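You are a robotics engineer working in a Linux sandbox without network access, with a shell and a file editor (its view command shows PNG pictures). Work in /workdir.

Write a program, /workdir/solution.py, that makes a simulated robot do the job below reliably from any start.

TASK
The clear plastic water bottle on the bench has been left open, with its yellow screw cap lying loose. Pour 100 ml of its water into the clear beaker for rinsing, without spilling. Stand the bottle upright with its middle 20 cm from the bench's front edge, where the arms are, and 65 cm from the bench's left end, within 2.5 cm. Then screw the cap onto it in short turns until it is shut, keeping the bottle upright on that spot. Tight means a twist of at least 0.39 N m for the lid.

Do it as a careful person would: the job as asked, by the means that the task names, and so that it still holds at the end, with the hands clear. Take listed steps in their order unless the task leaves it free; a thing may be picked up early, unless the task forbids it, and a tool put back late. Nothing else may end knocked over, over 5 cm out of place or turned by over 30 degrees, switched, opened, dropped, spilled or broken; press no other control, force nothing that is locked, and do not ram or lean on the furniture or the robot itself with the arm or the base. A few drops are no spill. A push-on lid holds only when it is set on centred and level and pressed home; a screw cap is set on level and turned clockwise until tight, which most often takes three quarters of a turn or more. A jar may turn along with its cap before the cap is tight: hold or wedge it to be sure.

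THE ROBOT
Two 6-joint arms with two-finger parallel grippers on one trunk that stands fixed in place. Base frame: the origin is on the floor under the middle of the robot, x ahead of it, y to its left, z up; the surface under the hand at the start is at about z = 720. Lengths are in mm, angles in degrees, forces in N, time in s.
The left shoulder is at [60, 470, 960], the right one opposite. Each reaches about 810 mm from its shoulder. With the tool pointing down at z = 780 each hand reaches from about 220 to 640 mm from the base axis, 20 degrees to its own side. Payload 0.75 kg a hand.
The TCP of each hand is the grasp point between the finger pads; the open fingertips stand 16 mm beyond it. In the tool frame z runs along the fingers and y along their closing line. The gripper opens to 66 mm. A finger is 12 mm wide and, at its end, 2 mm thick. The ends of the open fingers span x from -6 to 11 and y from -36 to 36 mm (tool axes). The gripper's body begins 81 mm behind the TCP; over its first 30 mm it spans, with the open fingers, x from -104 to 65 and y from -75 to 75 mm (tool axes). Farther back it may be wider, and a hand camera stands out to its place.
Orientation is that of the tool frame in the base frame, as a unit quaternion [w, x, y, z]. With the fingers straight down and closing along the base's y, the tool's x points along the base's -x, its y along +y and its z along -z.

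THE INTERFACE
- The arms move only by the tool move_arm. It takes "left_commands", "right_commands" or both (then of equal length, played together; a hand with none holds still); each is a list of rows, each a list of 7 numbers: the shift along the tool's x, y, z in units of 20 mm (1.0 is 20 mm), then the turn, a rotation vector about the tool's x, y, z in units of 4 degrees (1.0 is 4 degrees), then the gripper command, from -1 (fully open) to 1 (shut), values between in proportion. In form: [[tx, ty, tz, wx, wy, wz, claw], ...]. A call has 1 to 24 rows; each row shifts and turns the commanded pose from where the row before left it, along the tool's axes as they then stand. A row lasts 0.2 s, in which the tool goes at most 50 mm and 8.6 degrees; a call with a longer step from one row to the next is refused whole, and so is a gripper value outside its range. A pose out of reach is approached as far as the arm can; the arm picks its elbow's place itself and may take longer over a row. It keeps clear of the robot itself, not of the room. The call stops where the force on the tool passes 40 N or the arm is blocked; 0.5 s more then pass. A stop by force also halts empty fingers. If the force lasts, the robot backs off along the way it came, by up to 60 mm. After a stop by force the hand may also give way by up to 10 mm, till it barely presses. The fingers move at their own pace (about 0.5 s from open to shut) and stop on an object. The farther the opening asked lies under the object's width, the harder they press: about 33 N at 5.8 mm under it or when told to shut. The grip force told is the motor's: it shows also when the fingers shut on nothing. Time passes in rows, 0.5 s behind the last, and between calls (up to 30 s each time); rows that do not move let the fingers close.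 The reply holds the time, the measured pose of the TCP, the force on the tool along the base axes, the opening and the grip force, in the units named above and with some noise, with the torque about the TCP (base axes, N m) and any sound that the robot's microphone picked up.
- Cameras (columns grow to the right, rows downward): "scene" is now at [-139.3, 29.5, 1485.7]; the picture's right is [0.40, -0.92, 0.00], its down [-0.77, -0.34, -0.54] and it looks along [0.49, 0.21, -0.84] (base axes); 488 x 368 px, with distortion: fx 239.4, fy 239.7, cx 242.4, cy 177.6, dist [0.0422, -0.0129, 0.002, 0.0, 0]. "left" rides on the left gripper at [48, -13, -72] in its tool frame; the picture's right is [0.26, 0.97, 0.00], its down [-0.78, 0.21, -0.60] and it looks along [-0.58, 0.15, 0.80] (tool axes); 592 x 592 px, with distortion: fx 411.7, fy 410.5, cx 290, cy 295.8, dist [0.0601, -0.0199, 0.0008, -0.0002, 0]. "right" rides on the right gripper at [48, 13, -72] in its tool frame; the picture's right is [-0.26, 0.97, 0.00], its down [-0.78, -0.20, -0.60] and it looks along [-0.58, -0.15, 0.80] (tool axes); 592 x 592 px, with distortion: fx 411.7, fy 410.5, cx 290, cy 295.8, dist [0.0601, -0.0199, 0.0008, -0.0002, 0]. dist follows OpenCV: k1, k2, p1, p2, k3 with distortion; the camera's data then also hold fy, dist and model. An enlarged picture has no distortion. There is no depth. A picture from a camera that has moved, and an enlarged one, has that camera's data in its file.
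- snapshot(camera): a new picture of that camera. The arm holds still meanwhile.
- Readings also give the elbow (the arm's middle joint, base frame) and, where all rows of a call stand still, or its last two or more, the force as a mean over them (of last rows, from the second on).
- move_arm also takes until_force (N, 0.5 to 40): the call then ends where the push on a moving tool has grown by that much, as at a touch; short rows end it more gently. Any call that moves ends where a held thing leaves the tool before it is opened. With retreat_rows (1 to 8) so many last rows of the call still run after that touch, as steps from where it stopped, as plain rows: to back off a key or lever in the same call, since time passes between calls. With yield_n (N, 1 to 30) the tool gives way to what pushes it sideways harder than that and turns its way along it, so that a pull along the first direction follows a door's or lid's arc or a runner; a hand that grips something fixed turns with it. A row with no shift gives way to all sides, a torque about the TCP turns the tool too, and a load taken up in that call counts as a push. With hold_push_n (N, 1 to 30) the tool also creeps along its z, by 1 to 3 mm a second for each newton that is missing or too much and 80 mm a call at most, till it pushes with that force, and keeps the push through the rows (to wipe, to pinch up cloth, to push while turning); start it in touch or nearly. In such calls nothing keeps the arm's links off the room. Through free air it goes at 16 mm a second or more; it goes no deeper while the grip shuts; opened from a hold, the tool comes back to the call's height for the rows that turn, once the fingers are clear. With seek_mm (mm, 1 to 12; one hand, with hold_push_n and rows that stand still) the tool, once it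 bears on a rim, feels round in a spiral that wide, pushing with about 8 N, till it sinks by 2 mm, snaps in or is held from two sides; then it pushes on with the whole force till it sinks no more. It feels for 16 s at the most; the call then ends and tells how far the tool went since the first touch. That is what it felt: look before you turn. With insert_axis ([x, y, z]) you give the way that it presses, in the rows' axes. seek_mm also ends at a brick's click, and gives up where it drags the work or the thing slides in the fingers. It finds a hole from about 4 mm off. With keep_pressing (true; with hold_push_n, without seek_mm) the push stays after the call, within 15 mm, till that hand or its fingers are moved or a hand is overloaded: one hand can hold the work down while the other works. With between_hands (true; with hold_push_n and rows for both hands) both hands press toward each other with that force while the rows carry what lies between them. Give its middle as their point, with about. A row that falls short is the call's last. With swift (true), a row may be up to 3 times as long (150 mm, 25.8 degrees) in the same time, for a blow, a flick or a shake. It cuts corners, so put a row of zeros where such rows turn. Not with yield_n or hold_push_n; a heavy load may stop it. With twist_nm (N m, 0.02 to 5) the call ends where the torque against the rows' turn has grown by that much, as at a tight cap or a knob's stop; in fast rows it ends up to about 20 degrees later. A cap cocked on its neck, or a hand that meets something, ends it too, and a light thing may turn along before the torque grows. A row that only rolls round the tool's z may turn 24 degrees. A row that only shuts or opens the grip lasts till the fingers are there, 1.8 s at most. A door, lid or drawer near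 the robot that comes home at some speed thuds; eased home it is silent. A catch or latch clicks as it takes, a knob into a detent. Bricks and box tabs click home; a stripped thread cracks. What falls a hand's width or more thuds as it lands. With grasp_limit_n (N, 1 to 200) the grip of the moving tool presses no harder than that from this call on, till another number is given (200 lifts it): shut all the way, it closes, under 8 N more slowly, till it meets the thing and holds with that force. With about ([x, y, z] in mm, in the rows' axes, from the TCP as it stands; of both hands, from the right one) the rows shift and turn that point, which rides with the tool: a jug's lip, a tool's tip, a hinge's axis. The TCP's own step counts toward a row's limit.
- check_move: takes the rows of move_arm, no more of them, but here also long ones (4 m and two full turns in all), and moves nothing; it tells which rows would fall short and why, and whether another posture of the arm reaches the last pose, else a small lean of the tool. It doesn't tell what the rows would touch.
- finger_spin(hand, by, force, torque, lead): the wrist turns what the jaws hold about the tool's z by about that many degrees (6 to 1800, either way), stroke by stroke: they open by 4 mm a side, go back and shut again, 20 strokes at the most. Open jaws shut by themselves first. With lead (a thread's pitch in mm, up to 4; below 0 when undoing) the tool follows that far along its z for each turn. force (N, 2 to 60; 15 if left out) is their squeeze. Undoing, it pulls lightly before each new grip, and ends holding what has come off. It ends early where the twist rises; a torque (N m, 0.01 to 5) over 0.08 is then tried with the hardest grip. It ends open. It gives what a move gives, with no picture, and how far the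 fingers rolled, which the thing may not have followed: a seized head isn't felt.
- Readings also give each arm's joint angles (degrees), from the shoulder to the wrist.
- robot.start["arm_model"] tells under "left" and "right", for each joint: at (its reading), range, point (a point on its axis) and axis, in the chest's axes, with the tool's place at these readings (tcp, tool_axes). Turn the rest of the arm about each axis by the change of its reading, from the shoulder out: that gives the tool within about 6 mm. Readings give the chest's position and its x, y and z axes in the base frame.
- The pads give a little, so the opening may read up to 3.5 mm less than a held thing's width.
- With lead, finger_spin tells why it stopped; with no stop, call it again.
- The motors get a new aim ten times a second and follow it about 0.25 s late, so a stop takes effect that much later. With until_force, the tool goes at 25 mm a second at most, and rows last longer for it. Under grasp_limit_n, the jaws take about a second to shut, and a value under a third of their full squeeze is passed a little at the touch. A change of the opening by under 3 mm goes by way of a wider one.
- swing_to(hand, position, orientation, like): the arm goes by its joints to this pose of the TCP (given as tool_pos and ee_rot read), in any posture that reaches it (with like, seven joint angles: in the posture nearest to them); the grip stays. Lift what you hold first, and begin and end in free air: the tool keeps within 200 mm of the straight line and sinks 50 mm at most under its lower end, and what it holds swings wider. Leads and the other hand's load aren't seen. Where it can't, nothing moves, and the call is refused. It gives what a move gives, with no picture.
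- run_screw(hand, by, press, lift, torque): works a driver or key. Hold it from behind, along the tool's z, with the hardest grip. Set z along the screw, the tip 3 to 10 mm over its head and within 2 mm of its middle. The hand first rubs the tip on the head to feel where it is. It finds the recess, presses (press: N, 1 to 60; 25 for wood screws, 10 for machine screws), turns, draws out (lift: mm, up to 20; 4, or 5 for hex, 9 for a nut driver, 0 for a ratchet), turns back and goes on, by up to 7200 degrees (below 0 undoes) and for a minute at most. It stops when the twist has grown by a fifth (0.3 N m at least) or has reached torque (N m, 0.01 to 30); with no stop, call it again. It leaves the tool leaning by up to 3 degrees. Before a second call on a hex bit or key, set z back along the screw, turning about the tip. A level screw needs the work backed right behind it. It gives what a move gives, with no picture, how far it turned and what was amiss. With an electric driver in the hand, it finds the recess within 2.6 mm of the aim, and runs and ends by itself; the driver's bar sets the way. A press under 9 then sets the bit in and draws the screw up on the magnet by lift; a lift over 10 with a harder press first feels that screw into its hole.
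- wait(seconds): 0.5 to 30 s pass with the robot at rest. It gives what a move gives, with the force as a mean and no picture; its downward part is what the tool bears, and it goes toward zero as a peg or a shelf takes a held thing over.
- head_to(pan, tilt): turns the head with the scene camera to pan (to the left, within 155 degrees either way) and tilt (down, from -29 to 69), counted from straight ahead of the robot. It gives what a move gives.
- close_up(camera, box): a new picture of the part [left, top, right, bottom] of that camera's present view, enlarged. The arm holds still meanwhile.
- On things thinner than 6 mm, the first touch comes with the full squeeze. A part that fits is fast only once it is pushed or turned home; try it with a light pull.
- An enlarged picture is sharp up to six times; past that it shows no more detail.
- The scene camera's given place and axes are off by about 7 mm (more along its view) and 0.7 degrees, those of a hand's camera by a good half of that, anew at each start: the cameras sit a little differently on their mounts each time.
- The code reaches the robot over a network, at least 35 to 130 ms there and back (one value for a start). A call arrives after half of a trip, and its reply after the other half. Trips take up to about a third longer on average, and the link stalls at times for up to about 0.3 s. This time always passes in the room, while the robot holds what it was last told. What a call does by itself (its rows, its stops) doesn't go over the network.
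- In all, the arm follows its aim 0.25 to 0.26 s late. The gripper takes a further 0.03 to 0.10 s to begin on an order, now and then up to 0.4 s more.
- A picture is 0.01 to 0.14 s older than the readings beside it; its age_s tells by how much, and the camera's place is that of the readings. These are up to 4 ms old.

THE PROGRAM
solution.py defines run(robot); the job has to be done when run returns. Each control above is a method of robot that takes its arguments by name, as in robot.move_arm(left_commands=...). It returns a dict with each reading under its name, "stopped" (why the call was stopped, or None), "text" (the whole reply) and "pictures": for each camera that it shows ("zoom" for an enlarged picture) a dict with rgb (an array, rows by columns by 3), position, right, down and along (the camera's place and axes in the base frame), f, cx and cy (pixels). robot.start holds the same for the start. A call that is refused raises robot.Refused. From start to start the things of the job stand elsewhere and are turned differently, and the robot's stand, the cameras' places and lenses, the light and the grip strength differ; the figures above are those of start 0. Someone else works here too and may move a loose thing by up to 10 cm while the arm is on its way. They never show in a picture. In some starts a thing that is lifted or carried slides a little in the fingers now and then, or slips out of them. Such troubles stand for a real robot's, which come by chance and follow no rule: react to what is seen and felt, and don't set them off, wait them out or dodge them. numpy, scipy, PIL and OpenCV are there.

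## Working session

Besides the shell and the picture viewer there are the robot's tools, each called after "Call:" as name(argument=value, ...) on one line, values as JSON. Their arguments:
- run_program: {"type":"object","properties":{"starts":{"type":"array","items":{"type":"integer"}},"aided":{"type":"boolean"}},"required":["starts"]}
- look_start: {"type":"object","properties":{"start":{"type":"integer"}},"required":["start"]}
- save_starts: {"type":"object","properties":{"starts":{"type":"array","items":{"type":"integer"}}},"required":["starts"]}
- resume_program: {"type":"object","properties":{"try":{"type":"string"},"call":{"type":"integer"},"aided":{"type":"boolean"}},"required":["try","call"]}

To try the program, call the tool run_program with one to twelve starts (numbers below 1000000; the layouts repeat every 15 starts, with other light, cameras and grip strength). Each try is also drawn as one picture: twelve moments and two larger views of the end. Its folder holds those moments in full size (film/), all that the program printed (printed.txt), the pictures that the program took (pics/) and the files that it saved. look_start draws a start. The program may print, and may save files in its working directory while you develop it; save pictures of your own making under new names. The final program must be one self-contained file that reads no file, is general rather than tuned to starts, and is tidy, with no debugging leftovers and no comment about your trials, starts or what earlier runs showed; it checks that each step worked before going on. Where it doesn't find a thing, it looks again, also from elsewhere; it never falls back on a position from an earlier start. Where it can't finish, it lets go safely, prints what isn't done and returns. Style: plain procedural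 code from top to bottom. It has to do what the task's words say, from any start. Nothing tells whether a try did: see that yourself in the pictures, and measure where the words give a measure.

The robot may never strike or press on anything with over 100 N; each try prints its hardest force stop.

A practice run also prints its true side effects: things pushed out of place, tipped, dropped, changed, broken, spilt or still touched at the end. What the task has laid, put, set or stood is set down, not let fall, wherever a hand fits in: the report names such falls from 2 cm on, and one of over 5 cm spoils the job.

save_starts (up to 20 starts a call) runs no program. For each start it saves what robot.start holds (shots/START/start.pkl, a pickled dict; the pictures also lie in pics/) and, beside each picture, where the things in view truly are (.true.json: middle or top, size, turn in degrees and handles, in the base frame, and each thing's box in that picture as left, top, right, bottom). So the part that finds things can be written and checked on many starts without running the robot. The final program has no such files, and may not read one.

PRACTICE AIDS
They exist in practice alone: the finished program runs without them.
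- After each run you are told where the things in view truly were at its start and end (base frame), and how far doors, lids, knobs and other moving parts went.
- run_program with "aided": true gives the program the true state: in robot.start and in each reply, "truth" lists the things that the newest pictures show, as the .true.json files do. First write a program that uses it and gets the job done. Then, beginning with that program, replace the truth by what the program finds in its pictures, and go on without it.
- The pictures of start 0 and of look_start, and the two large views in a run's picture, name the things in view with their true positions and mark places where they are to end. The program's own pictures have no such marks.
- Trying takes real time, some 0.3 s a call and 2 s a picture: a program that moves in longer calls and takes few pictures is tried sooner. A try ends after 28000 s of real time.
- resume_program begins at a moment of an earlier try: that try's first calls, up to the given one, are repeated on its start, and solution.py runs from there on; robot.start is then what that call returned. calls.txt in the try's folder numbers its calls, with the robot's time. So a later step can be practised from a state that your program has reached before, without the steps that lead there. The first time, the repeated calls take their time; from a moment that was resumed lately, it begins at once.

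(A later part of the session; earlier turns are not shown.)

View /tmp/a.png

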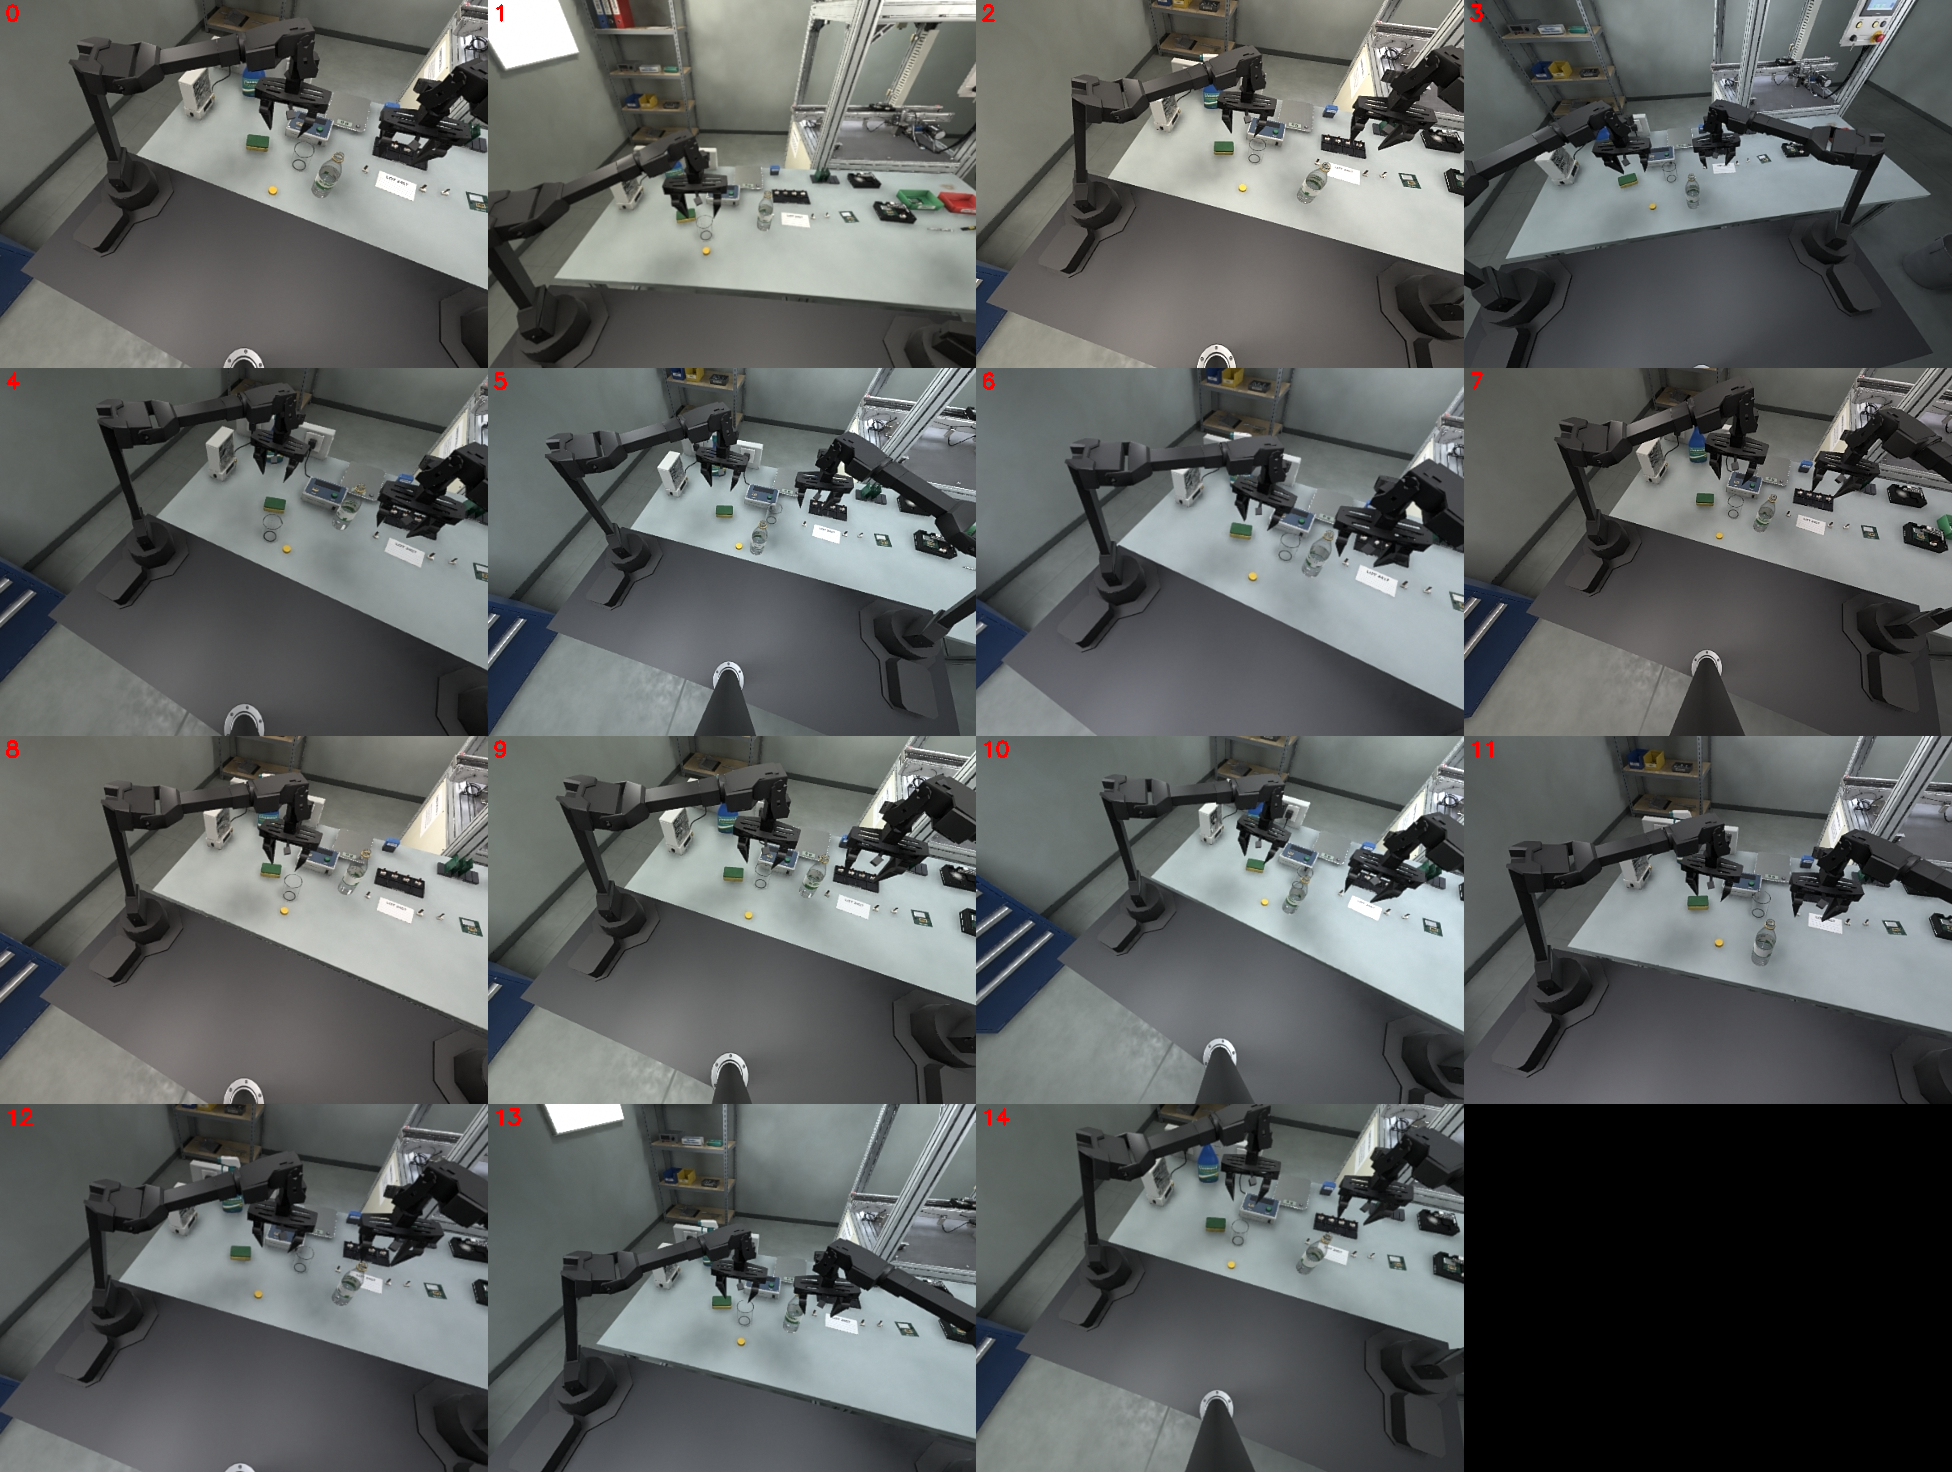

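```bash
cd /workdir; cat > solution.py <<'EOF'
import numpy as np, pickle
def run(robot):
    s = robot.start
    print(s.get('truth'))
    r = robot.close_up(camera='scene', box=[290,140,370,200])
    print(r['text']); print({k:(v if k!='rgb' else v.shape) for k,v in r['pictures']['zoom'].items()}, r.keys())
    r = robot.close_up(camera='scene', box=[100,120,220,210])
    r = robot.close_up(camera='left', box=[130,180,260,310])
    r = robot.close_up(camera='left', box=[240,50,340,150])
    r = robot.move_arm(left_commands=[[0,0,-1,0,0,0,-1]]*3)
    print(r['text']); print(r.keys(), r.get('pictures',{}).keys())
    r = robot.move_arm(left_commands=[[0,0,0,0,0,0,-1]]*3)
    print(r['text'])
    r = robot.move_arm(left_commands=[[0,0,1,0,0,0,-1]]*3)
    print(r['text'])
    r = robot.move_arm(left_commands=[[0,0,0,0,0,0,-1]]*3)
    print(r['text'])
    r = robot.check_move(left_commands=[[0,0,30,0,0,0,-1]])
    print(r)
    r = robot.head_to(pan=0, tilt=55)
    print(r['text'], r['pictures'].keys())
    r = robot.snapshot(camera='scene')
    print(r['text'], r['pictures'].keys())
    print([a for a in dir(robot)])
EOF
```

```text
(no output)
```

Call:
run_program(starts=[0], aided=true)

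```text
start 0: the program ran to its end; ended at 7 s after 11 calls; force stops 0; side effects: none; picture: runs/002_start0/film.png
truly, at the start (base frame, mm): deionised water bottle middle [360.0, -56.0, 826.0], turned -82.0 degrees; lab beaker middle [441.0, 45.0, 767.0], turned -8.0 degrees; bench top top [510.0, -320.0, 720.0], turned -90.0 degrees; lid middle [290.0, 100.0, 726.0], turned -90.0 degrees; creased connector part middle [509.0, -190.0, 736.0], turned -105.0 degrees; lot card middle [490.0, -300.0, 721.0], turned -95.0 degrees; tester switch middle [557.0, 0.0, 746.0], turned to -12.0 degrees (shut -12.0, open 12.0); sponge middle [470.0, 230.0, 735.0]; test button middle [600.0, 18.0, 776.0], slid to -0.0 (shut 0.0, open 3.0); connector part middle [504.0, -385.0, 736.0], turned -98.0 degrees; tester socket contacts middle [598.0, 100.0, 773.0], slid to -0.0 (shut 0.0, open 2.0)
truly, at the end (base frame, mm): deionised water bottle middle [360.0, -56.0, 826.0], turned -82.0 degrees; lab beaker middle [441.0, 45.0, 767.0], turned -8.0 degrees; bench top top [510.0, -320.0, 720.0], turned -90.0 degrees; lid middle [290.0, 100.0, 726.0], turned -90.0 degrees; creased connector part middle [509.0, -190.0, 736.0], turned -105.0 degrees; lot card middle [490.0, -300.0, 721.0], turned -95.0 degrees; sponge middle [470.0, 230.0, 735.0]; tester switch middle [557.0, 0.0, 746.0], turned to -12.0 degrees (shut -12.0, open 12.0); test button middle [600.0, 18.0, 776.0], slid to -0.0 (shut 0.0, open 3.0); connector part middle [504.0, -385.0, 736.0], turned -98.0 degrees; tester socket contacts middle [598.0, 100.0, 773.0], slid to -0.0 (shut 0.0, open 2.0)
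truly, parts that move: tester switch turns from -12 (shut) to 12 (open) degrees: -12 at the start, -12 to -12 on the way, -12 at the end; test button slides from 0 (shut) to 3 (open) mm: -0 at the start, -0 to -0 on the way, -0 at the end; tester socket contacts slides from 0 (shut) to 2 (open) mm: -0 at the start, -0 to -0 on the way, -0 at the end
entre': [290.0, 100.0, 726.0], 'size': [32.0, 32.0, 13.0], 'yaw': -90.0, 'tilt': 0, 'foot_top_z': [720.0, 733.0]}, {'name': 'creased connector part', 'centre': [509.0, -190.0, 736.0], 'size': [20.0, 12.0, 32.0], 'yaw': -105.0, 'tilt': 0, 'foot_top_z': [720.0, 752.0]}, {'name': 'lot card', 'centre': [490.0, -300.0, 721.0], 'size': [127.0, 76.0, 2.0], 'yaw': -95.0, 'tilt': 0, 'foot_top_z': [720.0, 722.0]}, {'name': 'sponge', 'centre': [470.0, 230.0, 735.0], 'corners': [[508.0, 196.0, 747.0], [486.0, 278.0, 723.0], [433.0, 264.0, 747.0], [454.0, 182.0, 747.0]], 'top_z': 750.0}, {'name': 'tester switch', 'centre': [557.0, 0.0, 746.0], 'handles': [[553.0, 0.0, 746.0]], 'moves': 'turns', 'axis': [0.0, 1.0, 0.0], 'pivot': [559.0, 0.0, 747.0], 'now': -12.0, 'shut_open': [-12.0, 12.0]}, {'name': 'test button', 'centre': [600.0, 18.0, 776.0], 'handles': [[600.0, 18.0, 780.0]], 'moves': 'slides', 'axis': [0.0, 0.0, -1.0], 'now': -0.0, 'shut_open': [0.0, 3.0]}, {'name': 'connector part', 'centre': [504.0, -385.0, 736.0], 'size': [20.0, 12.0, 32.0], 'yaw': -98.0, 'tilt': 0, 'foot_top_z': [720.0, 752.0]}, {'name': 'tester socket contacts', 'centre': [598.0, 100.0, 773.0], 'moves': 'slides', 'axis': [0.0, 0.0, -1.0], 'now': -0.0, 'shut_open': [0.0, 2.0]}], 'pictures': {}}
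t: 7.1
left_tool_pos: [273.8, 97.4, 1065.3]
left_ee_rot: [-0.009, 0.0, 1.0, 0.014]
left_force: [8.7, -15.8, 5.5]
left_wrist_torque: [0.24, 0.05, -0.02]
left_gripper_width: 65.9
left_gripper_force: 0.1
left_joint angles: [60.1, 15.6, 0.0, 68.3, 0.1, 98.0, 60.0]
left_elbow: [129.3, 352.8, 1233.9]
right_tool_pos: [315.6, -160.6, 1039.3]
right_ee_rot: [-0.003, -0.001, 1.0, -0.004]
right_force: [1.5, 1.2, 2.7]
right_wrist_torque: [-0.09, 0.1, -0.01]
right_gripper_width: 65.9
right_gripper_force: 0.1
right_joint angles: [50.5, 8.5, 0.0, 83.2, -0.1, 88.9, 50.3]
right_elbow: [123.2, -389.7, 1248.5]
chest position: [0.1, 0.1, 960.1]
chest axes: [[1.0, 0.0, 0.0], [0.0, 1.0, 0.0], [0.0, 0.0, 1.0]]
head pan, tilt: [0.0, 55.1] dict_keys([])
taken dict_keys(['scene'])
['Refused', '__class__', '__delattr__', '__dict__', '__dir__', '__doc__', '__eq__', '__firstlineno__', '__format__', '__ge__', '__getattr__', '__getattribute__', '__getstate__', '__gt__', '__hash__', '__init__', '__init_subclass__', '__le__', '__lt__', '__module__', '__ne__', '__new__', '__reduce__', '__reduce_ex__', '__repr__', '__setattr__', '__sizeof__', '__static_attributes__', '__str__', '__subclasshook__', '__weakref__', '_answer', '_n', 'start']
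```

```bash
cd /workdir; ls -R runs/002_start0; cat runs/002_start0/calls.txt; cut -c1-420 runs/002_start0/printed.txt | grep -v '^right_\|chest\|elbow' | head -90
```

```text
runs/002_start0:
calls.txt
film
film.png
pics
printed.txt
solution.py

runs/002_start0/film:
00_0s.png
01_0s.png
02_6s.png
03_6s.png
04_6s.png
05_6s.png
06_7s.png
07_7s.png
08_7s.png
09_7s.png
10_7s.png
11_7s.png

runs/002_start0/pics:
000_left.json
000_left.png
000_right.json
000_right.png
000_scene.json
000_scene.png
001_zoom.json
001_zoom.png
002_zoom.json
002_zoom.png
003_zoom.json
003_zoom.png
004_zoom.json
004_zoom.png
012_scene.json
012_scene.png
1 0.1 s close_up
2 0.3 s close_up
3 0.4 s close_up
4 0.6 s close_up
5 1.8 s move_arm
6 3.1 s move_arm
7 4.3 s move_arm
8 5.5 s move_arm
9 5.7 s check_move
10 7.1 s head_to
11 7.2 s snapshot
[{'name': 'deionised water bottle', 'centre': [360.0, -56.0, 826.0], 'size': [64.0, 64.0, 213.0], 'yaw': -82.0, 'tilt': 0, 'foot_top_z': [720.0, 933.0]}, {'name': 'lab beaker', 'centre': [441.0, 45.0, 767.0], 'size': [75.0, 71.0, 95.0], 'yaw': -8.0, 'tilt': 0, 'foot_top_z': [720.0, 815.0]}, {'name': 'bench top', 'top': [510.0, -320.0, 720.0], 'size': [1900.0, 660.0], 'yaw': -90.0}, {'name': 'lid', 'centre': [290.0, 1
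6.19 times; it has an f, cx and cy of its own
{'position': array([-139.3,   29.5, 1485.7]), 'right': array([ 0.3988, -0.917 ,  0.    ]), 'down': array([-0.7731, -0.3363, -0.5378]), 'along': array([ 0.4932,  0.2145, -0.8431]), 'f': 1482.9, 'cx': -294.4, 'cy': 233.4, 'age_s': 0.027, 'rgb': (372, 488, 3)} dict_keys(['stopped', 'text', '6.19 times; it has an f, cx and cy of its own', 'truth', 'pictures'])
t: 1.8
left_tool_pos: [271.8, 100.9, 1133.5]
left_ee_rot: [-0.002, 0.0, 1.0, 0.002]
left_force: [-8.6, 15.7, -11.3]
left_wrist_torque: [-0.14, -0.19, 0.03]
left_gripper_width: 65.9
left_gripper_force: 0.0
left_joint angles: [60.1, 17.1, 0.0, 52.6, 0.1, 110.6, 60.1]
left joints allow a turn about the tool's z of: [230.0, -110.0]
head pan, tilt: [23.5, 57.5]
t: 3.1
left_tool_pos: [271.9, 100.7, 1133.8]
left_ee_rot: [-0.002, 0.0, 1.0, 0.002]
left_force: [-7.9, 13.9, -10.7]
left_mean force: [-8.17, 14.05, -10.88]
left_wrist_torque: [-0.26, -0.19, 0.01]
left_gripper_width: 65.9
left_gripper_force: 0.0
left_joint angles: [60.1, 17.2, 0.0, 52.4, 0.1, 110.7, 60.1]
left joints allow a turn about the tool's z of: [230.0, -110.0]
head pan, tilt: [23.5, 57.5]
t: 4.3
left_tool_pos: [274.0, 96.9, 1065.8]
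left_ee_rot: [-0.009, 0.0, 1.0, 0.014]
left_force: [10.2, -18.2, 6.5]
left_wrist_torque: [0.26, 0.03, -0.01]
left_gripper_width: 65.9
left_gripper_force: 0.1
left_joint angles: [60.1, 15.8, 0.0, 68.0, 0.1, 98.2, 60.0]
left joints allow a turn about the tool's z of: [230.0, -110.0]
head pan, tilt: [23.5, 57.5]
t: 5.5
left_tool_pos: [273.9, 97.2, 1065.3]
left_ee_rot: [-0.009, 0.0, 1.0, 0.014]
left_force: [9.4, -16.7, 6.1]
left_mean force: [9.39, -17.32, 6.82]
left_wrist_torque: [0.28, 0.08, -0.04]
left_gripper_width: 65.9
left_gripper_force: 0.1
left_joint angles: [60.1, 15.7, 0.0, 68.2, 0.1, 98.0, 60.0]
left joints allow a turn about the tool's z of: [230.0, -110.0]
head pan, tilt: [23.5, 57.5]
{'stopped': None, 'text': 'left hand would fall short: row 1 (row 1: joint 2 at its end (1 is at the shoulder); short by 56.0 mm and 0.0 degrees; no clear posture reaches the last pose from here)', 'left hand would fall short': 'row 1 (row 1: joint 2 at its end (1 is at the shoulder); short by 56.0 mm and 0.0 degrees; no clear posture reaches the last pose from here)', 'truth': [{'name': 'deionised water bottle', 'ce
t: 7.1
left_tool_pos: [273.8, 97.4, 1065.3]
left_ee_rot: [-0.009, 0.0, 1.0, 0.014]
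left_force: [8.7, -15.8, 5.5]
left_wrist_torque: [0.24, 0.05, -0.02]
left_gripper_width: 65.9
left_gripper_force: 0.1
left_joint angles: [60.1, 15.6, 0.0, 68.3, 0.1, 98.0, 60.0]
head pan, tilt: [0.0, 55.1] dict_keys([])
taken dict_keys(['scene'])
['Refused', '__class__', '__delattr__', '__dict__', '__dir__', '__doc__', '__eq__', '__firstlineno__', '__format__', '__ge__', '__getattr__', '__getattribute__', '__getstate__', '__gt__', '__hash__', '__init__', '__init_subclass__', '__le__', '__lt__', '__module__', '__ne__', '__new__', '__reduce__', '__reduce_ex__', '__repr__', '__setattr__', '__sizeof__', '__static_attributes__', '__str__', '__subclasshook__', '__w
```

```bash
cd /workdir; cat > mont.py <<'EOF'
import sys,cv2,numpy as np
# usage: mont.py out cols cell files...
out,cols,cell=sys.argv[1],int(sys.argv[2]),int(sys.argv[3])
ims=[]
for f in sys.argv[4:]:
    im=cv2.imread(f); h,w=im.shape[:2]; s=cell/max(h,w)
    im=cv2.resize(im,(int(w*s),int(h*s)),interpolation=cv2.INTER_AREA if s<1 else cv2.INTER_CUBIC)
    cv2.putText(im,'/'.join(f.split('/')[-3:]).replace('/pics','')[:-4],(3,14),0,0.45,(0,0,255),1)
    ims.append(im)
H=max(i.shape[0] for i in ims); W=max(i.shape[1] for i in ims)
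ims=[cv2.copyMakeBorder(i,0,H-i.shape[0],0,W-i.shape[1],0) for i in ims]
while len(ims)%cols: ims.append(ims[0]*0)
cv2.imwrite(out,np.vstack([np.hstack(ims[r:r+cols]) for r in range(0,len(ims),cols)]))
EOF
python3 mont.py /tmp/a.png 2 600 runs/002_start0/pics/00[1-4]_zoom.png
```

```text
(no output)
```

View /tmp/a.png

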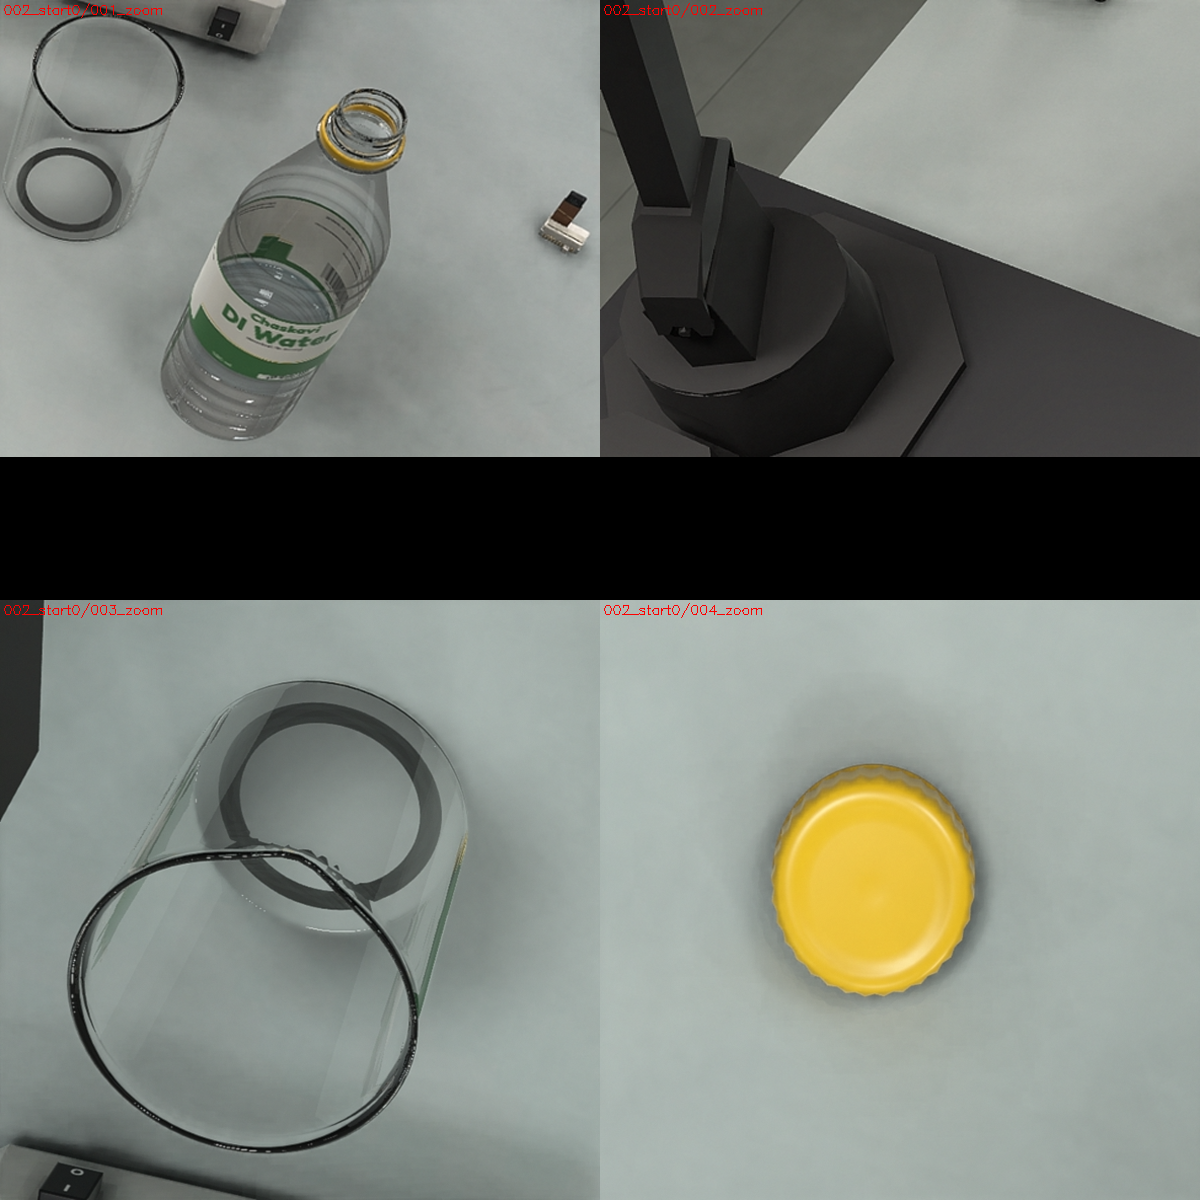

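View /workdir/runs/002_start0/film.png

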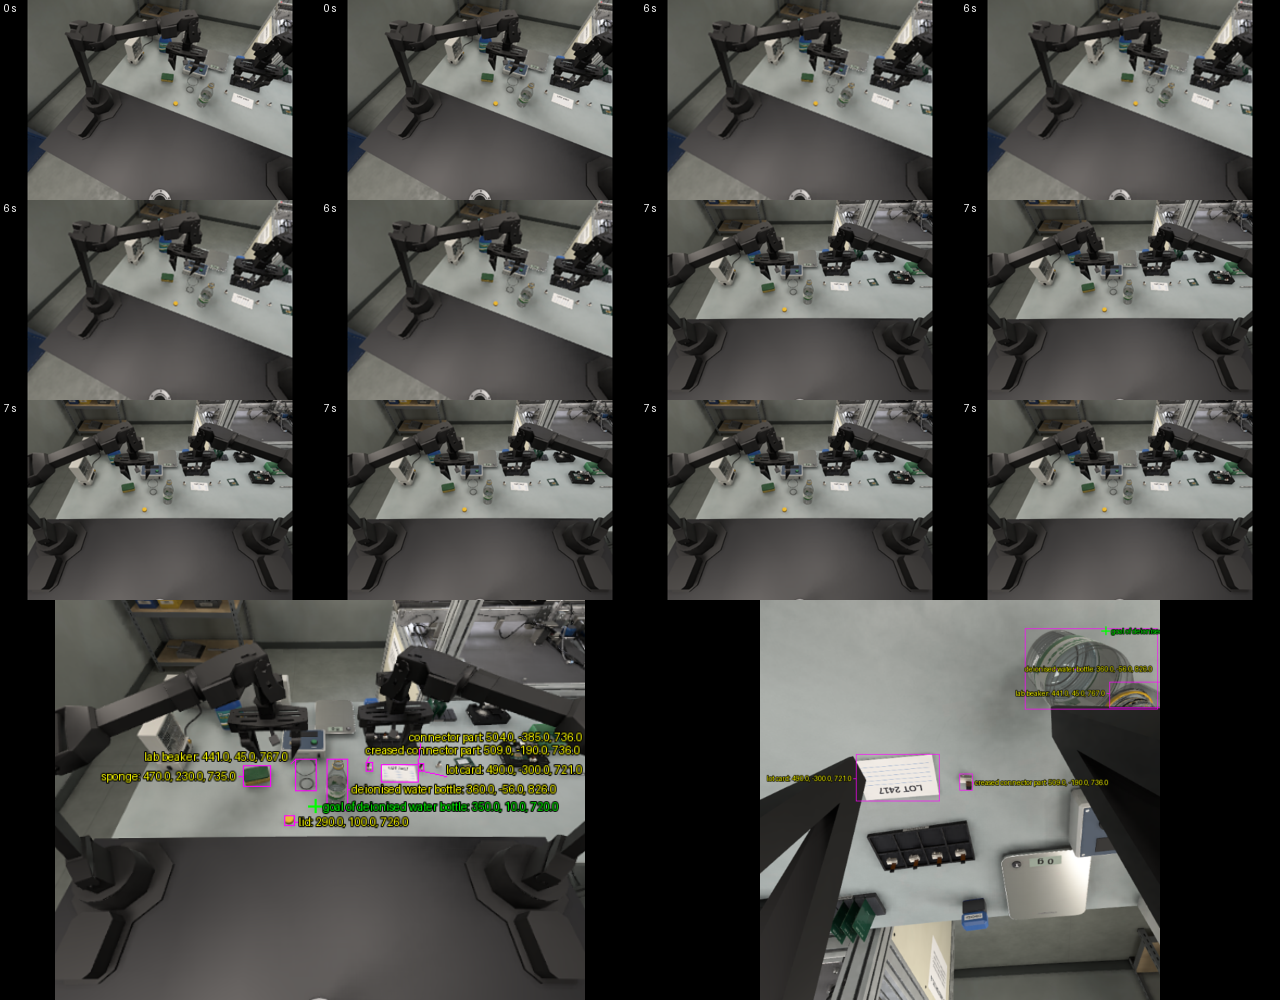

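```bash
cd /workdir; cat > dev.py <<'EOF'
import json,cv2,numpy as np,pickle,glob
def load(p):
    p=p.replace('.png','').replace('.json','')
    d=json.load(open(p+'.json'))
    for k in ('position','right','down','along','dist'):
        if k in d: d[k]=np.array(d[k],float)
    d['rgb']=cv2.imread(p+'.png')[:,:,::-1].copy()
    return d
def KD(p):
    return np.array([[p['f'],0,p['cx']],[0,p.get('fy',p['f']),p['cy']],[0,0,1.]]), np.array(p.get('dist',np.zeros(5)),float)
def Rc(p): return np.array([p['right'],p['down'],p['along']])
def proj(p,P):
    P=np.atleast_2d(np.array(P,float)); K,D=KD(p)
    c=(P-p['position'])@Rc(p).T
    return cv2.projectPoints(c,np.zeros(3),np.zeros(3),K,D)[0][:,0]
def ray(p,uv):
    K,D=KD(p); n=cv2.undistortPoints(np.array(uv,float).reshape(-1,1,2),K,D)[:,0]
    return np.c_[n,np.ones(len(n))]@Rc(p)
def onz(p,uv,z):
    d=ray(p,uv); return p['position']+d*((z-p['position'][2])/d[:,2])[:,None]
EOF
python3 -c "
from dev import *
p=load('runs/002_start0/pics/002_zoom'); s=488/600
print(onz(p,np.array([[177,178],[325,1]])*s,720))
for z in (720,833): print(onz(p,np.array([[177,178],[599,338]])*s,z))
p=load('shots/1/pics/000_scene'); print(onz(p,[[67,280],[487,305]],720))
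p=load('shots/3/pics/000_scene'); print(onz(p,[[41,260],[465,195]],720))
for i in range(15):
    s=pickle.load(open(f'shots/{i}/start.pkl','rb'))
    print(i,[ (c,s['pictures'][c]['f'],s['pictures'][c]['cx'],s['pictures'][c]['cy']) for c in ('scene','left','right')], s['left_joint angles'][-1], s['right_joint angles'][-1], s['chest position'], s['left_gripper_width'])
"
```

```text
[[237.67352815 658.67783155 720.        ]
 [451.98481145 660.46796775 720.        ]]
[[237.67352815 658.67783155 720.        ]
 [239.30503084 285.13326729 720.        ]]
[[182.04076247 565.82541551 833.        ]
 [183.43149227 247.40757942 833.        ]]
[[ 240.72718322  686.61366847  720.        ]
 [ 260.67467464 -802.08952271  720.        ]]
[[  240.93646632   723.27273897   720.        ]
 [  223.11786744 -1197.45124114   720.        ]]
0 [('scene', 239.4, 242.4, 177.6), ('left', 411.7, 290.0, 295.8), ('right', 411.7, 290.0, 295.8)] 60.0 50.3 [0.1, 0.1, 960.1] 65.9
1 [('scene', 209.6, 242.4, 177.6), ('left', 411.7, 290.0, 295.8), ('right', 411.7, 290.0, 295.8)] 59.7 -41.1 [0.1, -0.2, 959.9] 65.9
2 [('scene', 215.7, 242.4, 177.6), ('left', 411.7, 290.0, 295.8), ('right', 411.7, 290.0, 295.8)] 53.6 39.2 [0.0, -0.0, 960.0] 66.1
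3 [('scene', 183.8, 242.4, 177.6), ('left', 411.7, 290.0, 295.8), ('right', 411.7, 290.0, 295.8)] 50.7 51.4 [-0.0, 0.0, 959.9] 66.0
4 [('scene', 230.5, 242.4, 177.6), ('left', 411.7, 290.0, 295.8), ('right', 411.7, 290.0, 295.8)] 41.1 50.8 [0.2, 0.0, 960.0] 65.9
5 [('scene', 183.8, 242.4, 177.6), ('left', 411.7, 290.0, 295.8), ('right', 411.7, 290.0, 295.8)] 49.8 51.9 [0.2, -0.1, 960.0] 66.1
6 [('scene', 241.3, 242.4, 177.6), ('left', 411.7, 290.0, 295.8), ('right', 411.7, 290.0, 295.8)] 50.2 60.5 [-0.2, -0.0, 959.8] 66.1
7 [('scene', 186.3, 242.4, 177.6), ('left', 411.7, 290.0, 295.8), ('right', 411.7, 290.0, 295.8)] 60.4 41.2 [0.1, 0.3, 960.3] 65.8
8 [('scene', 225.2, 242.4, 177.6), ('left', 411.7, 290.0, 295.8), ('right', 411.7, 290.0, 295.8)] 51.5 -44.2 [-0.2, 0.2, 960.1] 66.1
9 [('scene', 207.7, 242.4, 177.6), ('left', 411.7, 290.0, 295.8), ('right', 411.7, 290.0, 295.8)] 60.2 50.3 [0.0, -0.1, 959.8] 65.8
10 [('scene', 197.9, 242.4, 177.6), ('left', 411.7, 290.0, 295.8), ('right', 411.7, 290.0, 295.8)] 50.4 51.1 [-0.0, -0.0, 960.0] 65.9
11 [('scene', 243.7, 242.4, 177.6), ('left', 411.7, 290.0, 295.8), ('right', 411.7, 290.0, 295.8)] 51.7 51.0 [-0.3, -0.1, 959.9] 65.8
12 [('scene', 230.5, 242.4, 177.6), ('left', 411.7, 290.0, 295.8), ('right', 411.7, 290.0, 295.8)] 61.1 49.7 [-0.1, 0.0, 959.9] 65.7
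13 [('scene', 225.1, 242.4, 177.6), ('left', 411.7, 290.0, 295.8), ('right', 411.7, 290.0, 295.8)] 52.5 52.2 [-0.0, 0.0, 959.9] 66.1
14 [('scene', 204.5, 242.4, 177.6), ('left', 411.7, 290.0, 295.8), ('right', 411.7, 290.0, 295.8)] 53.3 40.6 [0.1, -0.1, 960.0] 66.1
```

```bash
cd /workdir; cat > t1.py <<'EOF'
from dev import *
from scipy.optimize import least_squares
from scipy.spatial.transform import Rotation as Ro
np.set_printoptions(precision=1,suppress=True)
for i in range(15):
  for c in ('scene','left','right'):
    p=load(f'shots/{i}/pics/000_{c}'); t=json.load(open(f'shots/{i}/pics/000_{c}.true.json'))['things']
    P=[];U=[]
    H,W=p['rgb'].shape[:2]
    for o in t:
        if 'box' in o and o['name'] in ('lid','test button','creased connector part','tester switch','tester socket contacts','connector part','sponge','lot card'):
            b=o['box']
            if min(b[:2])<2 or b[2]>W-3 or b[3]>H-3: continue
            P.append(o['centre']);U.append([(b[0]+b[2])/2,(b[1]+b[3])/2])
    if len(P)<2: continue
    P=np.array(P);U=np.array(U)
    def f(x):
        q=dict(p); R=Ro.from_rotvec(x[:3],degrees=True).as_matrix()
        for k in ('right','down','along'): q[k]=R@p[k]
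        q['position']=p['position']+x[3:]
        return np.r_[(proj(q,P)-U).ravel(),x[3:]/6,x[:3]/5]
    r=least_squares(f,np.zeros(6),loss='soft_l1')
    print(i,c,len(P),'pix',np.median(U-proj(p,P),0),'rot',r.x[:3],'sh',r.x[3:],'res',np.abs(r.fun[:-6]).max().round(1))
EOF
python3 t1.py
```

```text
0 scene 6 pix [ 0.7 -1.6] rot [-0.1  0.4 -0. ] sh [-2.   0.6  2. ] res 1.3
0 left 5 pix [-0.7 10.6] rot [-1.4  1.3  1.4] sh [-1.6  0.  -0.4] res 1.2
0 right 2 pix [-9.  -3.8] rot [-0.9 -0.   3.7] sh [ 1.8 -1.5 -3.7] res 0.6
1 scene 2 pix [2.7 0.6] rot [ 0.6 -0.2  0.2] sh [ 0.7 -0.6 -0.7] res 0.2
2 scene 4 pix [-0.   4.1] rot [-0.2 -1.   0.5] sh [-0.7  0.7  0.8] res 1.1
2 left 5 pix [6.9 5.3] rot [-2.3  0.6  1.4] sh [-0.3  0.2 -1.5] res 2.1
2 right 2 pix [-10.   -2.6] rot [ 1.5 -0.8 -0.1] sh [ 0.9 -0.3 -1.5] res 0.3
3 scene 3 pix [-2.2  2.7] rot [-0.9 -0.7  0.1] sh [ 0.3 -0.2 -0. ] res 0.3
3 left 2 pix [ 31.7 -18.1] rot [-2.  -2.9 -3.9] sh [-2.5 -2.1  3. ] res 0.3
3 right 2 pix [ 5.2 -2.1] rot [-1.1 -0.   0.3] sh [ 1.8 -0.9 -2.3] res 0.5
4 scene 4 pix [-0.5 -1.8] rot [-0.2  0.3 -0.2] sh [-2.1  1.   2.3] res 1.0
4 left 3 pix [16.8 -1.5] rot [ 0.1 -1.  -3.7] sh [-4.8  2.5  4.8] res 3.4
4 right 3 pix [-17.4 -16.5] rot [ 1.2 -1.9  1. ] sh [-3.6  3.1 14.8] res 1.7
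5 scene 3 pix [-1.3 -0.5] rot [-0.8 -0.   0.2] sh [-2.1  0.7  2.5] res 1.0
5 left 2 pix [-26.    5.4] rot [2.6 1.3 1.8] sh [ 0.8  0.3 -1.1] res 0.1
5 right 3 pix [ -1.7 -15.5] rot [-2.2 -1.7  4.1] sh [ 1.7 -6.8 -7.2] res 2.3
6 scene 2 pix [0.1 1.4] rot [ 0.3 -0.3 -0.1] sh [-0.2 -0.1  0.1] res 0.1
6 left 5 pix [ 8.1 -4.5] rot [ 1.  -0.9 -2.5] sh [ 0.1  0.7 -2.7] res 1.7
6 right 2 pix [-23.1 -17.6] rot [ 0.1 -3.1  3. ] sh [-0.8 -0.2  0.9] res 0.4
7 scene 4 pix [-0.1  2.6] rot [-0.  -0.7  0.1] sh [-1.4  0.8  1.7] res 1.3
7 left 4 pix [ 18.4 -12.7] rot [-1.4 -2.1 -1.7] sh [-1.7  0.6  1.3] res 1.0
7 right 4 pix [-10.8  17.9] rot [2.4 1.4 0. ] sh [ 1.3 -0.3 -8.9] res 0.9
8 scene 2 pix [ 1.3 -3.3] rot [-0.2  0.8  0.3] sh [-0.5 -0.3  0.2] res 0.3
8 left 2 pix [24.1  8.5] rot [-2.9  0.3 -1.6] sh [ 0.7 -0.2 -0.8] res 0.1
9 scene 5 pix [ 0.5 -4.4] rot [-0.8  1.3  0.7] sh [ 1.6 -0.2 -1.9] res 0.9
9 left 5 pix [ 1.3 -1.2] rot [-0.7 -0.4  0.6] sh [ 0.8 -0.5 -4.2] res 1.3
9 right 2 pix [3.4 9.4] rot [ 0.2  1.2 -0.5] sh [ 0.9 -1.1 -2.5] res 0.4
10 scene 4 pix [0.6 3. ] rot [ 0.1 -0.6  0.5] sh [-2.5  0.8  2.1] res 1.1
10 left 2 pix [-4.6  7.4] rot [ 1.   1.2 -1.4] sh [ 2.8  1.2 -3.4] res 0.2
10 right 2 pix [14.1 22.7] rot [ 0.2  3.  -2.1] sh [ 0.6 -1.  -1.6] res 0.3
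11 scene 3 pix [ 0.8 -2. ] rot [-0.   0.5  0.1] sh [-1.8  0.3  1.6] res 0.5
11 left 2 pix [  0.6 -16. ] rot [ 1.8 -1.4 -3.5] sh [ 3.7  1.8 -3.3] res 0.2
11 right 3 pix [-36.1  14.2] rot [3.4 1.9 2.5] sh [-5.4  4.  16.6] res 6.1
12 scene 4 pix [-2.3 -2. ] rot [-0.9  0.3  0. ] sh [-1.7  0.3  1.1] res 1.4
12 left 2 pix [  8.2 -17.7] rot [-0.8 -2.8  0.9] sh [-0.8 -1.   1.3] res 0.1
12 right 2 pix [-14.9   5.7] rot [-0.7  1.   4.8] sh [ 2.6 -1.3 -5.5] res 1.2
13 scene 4 pix [-0.4 -0.7] rot [-0.4  0.2  0.3] sh [ 0.2  0.2 -0.2] res 0.6
13 left 4 pix [-10.   10.4] rot [0.2 1.2 1. ] sh [-4.9  1.9  1. ] res 0.9
13 right 3 pix [  6.6 -19.9] rot [-4.4 -1.5  2.4] sh [-3.3  3.3  6.7] res 3.3
14 scene 8 pix [-3.5 -1.2] rot [-0.9  0.2 -0.2] sh [-2.2  1.4  1.6] res 2.5
14 left 4 pix [-21.5  24.9] rot [-1.7  2.9  6. ] sh [-1.2 -0.2  2.7] res 1.5
14 right 5 pix [ 12.6 -28.4] rot [-2.5 -2.4 -1. ] sh [10.  -0.4 -1.9] res 4.2
```

```bash
cd /workdir
cat > lib0.py <<'EOF'
import numpy as np, pickle
from scipy.spatial.transform import Rotation as Rot
np.set_printoptions(precision=2, suppress=True, linewidth=150)
SIDE = {'left': 1.0, 'right': -1.0}
def rot(axis, deg): return Rot.from_rotvec(np.array(axis, float) * deg, degrees=True).as_matrix()
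X, Y, Z = np.eye(3)
TOOL0 = np.array([[0, 0, 1.], [0, 1, 0], [-1, 0, 0]])
def fk(hand, q):
    s = SIDE[hand]
    R = rot(Z, -s * q[0]) @ rot(Y, q[1])
    p = np.array([60, 470 * s, 960.]) + R @ [60, 0, 300]
    R = R @ rot(Y, q[2] - 90)
    p = p + R @ [300, 0, 0]
    R = R @ rot(X, -s * q[3]) @ rot(Y, q[4]) @ rot(X, -s * q[5])
    return p + R @ [199.8, 0, 0], R @ TOOL0
def ik(hand, p, R, near):
    s = SIDE[hand]
    w = p - 199.8 * R[:, 2] - [60, 470 * s, 960.]
    yaw = np.degrees(np.arctan2(w[1], w[0])); r = np.hypot(w[0], w[1]); d = np.linalg.norm(w)
    L = np.hypot(60, 300)
    if d > L + 299: return None
    up = np.degrees(np.arctan2(w[2], r) + np.arccos((L * L + d * d - 300 ** 2) / (2 * L * d)))
    q2 = 90 - up - np.degrees(np.arctan2(60, 300))
    fore = up - 180 + np.degrees(np.arccos((L * L + 300 ** 2 - d * d) / (2 * L * 300)))
    W = (rot(Z, yaw) @ rot(Y, -fore)).T @ R @ TOOL0.T
    a, b, c = Rot.from_matrix(W).as_euler('XYX', degrees=True)
    out = []
    for a, b, c in ((a, b, c), (a + 180, -b, c + 180)):
        q = np.array([-s * yaw, q2, 90 - fore - q2, -s * a, b, -s * c])
        q[[3, 5]] = (q[[3, 5]] + 180) % 360 - 180
        out.append(q)
    return min(out, key=lambda q: np.abs(q - near).sum())
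def joints(r, hand): return np.delete(np.array(r[hand + '_joint angles'], float), 2)
def pose(r, hand):
    w, x, y, z = r[hand + '_ee_rot']
    return np.array(r[hand + '_tool_pos'], float), Rot.from_quat([x, y, z, w]).as_matrix()
def aim(yaw, pitch, roll=0):
    return rot(Z, yaw) @ rot(Y, pitch) @ rot(X, roll) @ TOOL0
class S: pass
def init(robot):
    S.robot = robot; S.r = robot.start; S.cmd = {h: pose(robot.start, h) for h in SIDE}; S.grip = {h: -1. for h in SIDE}; S.log = []
def rows_to(hand, p, R, step=30, turn=6):
    p0, R0 = S.cmd[hand]
    rv = Rot.from_matrix(R0.T @ R).as_rotvec(degrees=True)
    n = int(max(1, np.ceil(np.linalg.norm(p - p0) / step), np.ceil(np.linalg.norm(rv) / turn)))
    rows = []
    for i in range(n):
        Ri = R0 @ rot(rv, i / n)
        rows.append([*(Ri.T @ (p - p0) / n / 20), *(rv / n / 4), S.grip[hand]])
    return np.array(rows).tolist()
def move(hand, p, R, step=30, turn=6, rest=0, **kw):
    p = np.array(p, float)
    rows = rows_to(hand, p, R, step, turn) + [[0] * 6 + [S.grip[hand]]] * rest
    for i in range(0, len(rows), 24):
        S.r = S.robot.move_arm(**{hand + '_commands': rows[i:i + 24]}, **kw)
        if S.r['stopped']:
            print('STOP', S.r['stopped']); S.cmd[hand] = pose(S.r, hand); return False
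    S.cmd[hand] = (p, R)
    return True
def swing(hand, p, R, like=None):
    x, y, z, w = Rot.from_matrix(R).as_quat()
    kw = {} if like is None else dict(like=[float(v) for v in np.insert(like, 2, 0)])
    S.r = S.robot.swing_to(hand=hand, position=[float(v) for v in p], orientation=[w, x, y, z], **kw)
    S.cmd[hand] = (np.array(p, float), R)
    if S.r['stopped']: print('STOP', S.r['stopped'])
def note(hand, pic=None):
    q = joints(S.r, hand); qc = ik(hand, *S.cmd[hand], q)
    S.log.append(dict(hand=hand, q=q, qc=qc, pose=pose(S.r, hand), cmd=S.cmd[hand], F=S.r[hand + '_force'], T=S.r[hand + '_wrist_torque'], pic=pic, truth=S.r.get('truth')))
    print(hand, q, 'q-qc', q - qc, 'dp', pose(S.r, hand)[0] - S.cmd[hand][0], 'fk', fk(hand, q)[0] - pose(S.r, hand)[0], S.r[hand + '_force'])
def snap(cam): return S.robot.snapshot(camera=cam)['pictures'][cam]
def zoom(cam, box): return S.robot.close_up(camera=cam, box=[int(round(v)) for v in box])['pictures']['zoom']
def save(): pickle.dump(S.log, open('log.pkl', 'wb'))
EOF
cat > exp.py <<'EOF'
def run(robot):
    init(robot)
    rng = np.random.default_rng(1)
    robot.head_to(pan=0, tilt=52)
    move('right', [330, -560, 1080], aim(-10, 80))
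    move('left', [330, 500, 1080], aim(10, 80))
    S.log.append(dict(hand='scene', pic=snap('scene')))
    S.log.append(dict(hand='scene', pic=zoom('scene', [160, 90, 330, 218])))
    for hand, s in (('left', 1), ('right', -1)):
        for i in range(22):
            p = np.array([rng.uniform(330, 500), s * rng.uniform(-30, 230) , rng.uniform(1000, 1070)])
            yaw = np.degrees(np.arctan2(p[1] - 470 * s, p[0] - 60)) 
            R = aim(yaw, 90) 
            R = rot(Z, s * rng.uniform(20, 110)) @ R
            R = R @ rot(X, rng.uniform(-20, 20)) @ rot(Y, rng.uniform(-10, 25))
            q = ik(hand, p, R, joints(S.r, hand))
            if q is None or abs(q[4]) > 120: continue
            move(hand, p, R, step=45, turn=8, rest=2)
            note(hand, snap(hand))
        move(hand, [330, 520 * s, 1080], aim(10 * s, 80))
    save()
EOF
cat lib0.py exp.py > solution.py; python3 -c "
from lib0 import *
for i in range(4):
  s=pickle.load(open(f'shots/{i}/start.pkl','rb'))
  for h in SIDE:
    q=np.delete(s['arm_model'][h]['at'],2); p,R=fk(h,q); p2,R2=pose(s,h)
    print(p-p2, Rot.from_matrix(R@R2.T).as_rotvec(degrees=True), ik(h,p2,R2,q)-q)
"
```

```text
[ 0.15 -0.22 -0.06] [ 0.05  0.11 -0.01] [ 0.03 -0.13  0.18 -0.07 -0.15  0.03]
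[ 0.37  0.34 -0.02] [-0.09 -0.04  0.11] [-0.03 -0.13  0.17  0.09 -0.09  0.08]
[ 0.03 -0.64 -0.16] [-0.01  0.03 -0.1 ] [-0.03 -0.13  0.15 -0.03 -0.03  0.07]
[ 0.31 -0.31 -0.04] [0.01 0.07 0.01] [-0.01 -0.12  0.14  0.04 -0.08 -0.  ]
[-0.01 -0.29 -0.44] [0.02 0.09 0.02] [ 0.   -0.11  0.1  -0.06 -0.06 -0.03]
[0.3  0.22 0.07] [0.03 0.05 0.02] [ 0.03 -0.08  0.12 -0.05 -0.05  0.05]
[ 0.36 -0.36 -0.2 ] [ 0.04  0.06 -0.04] [ 0.02 -0.15  0.17 -0.02 -0.09  0.06]
[ 0.34  0.27 -0.23] [-0.08  0.12  0.05] [ 0.03 -0.19  0.23 -0.05 -0.18  0.08]
```

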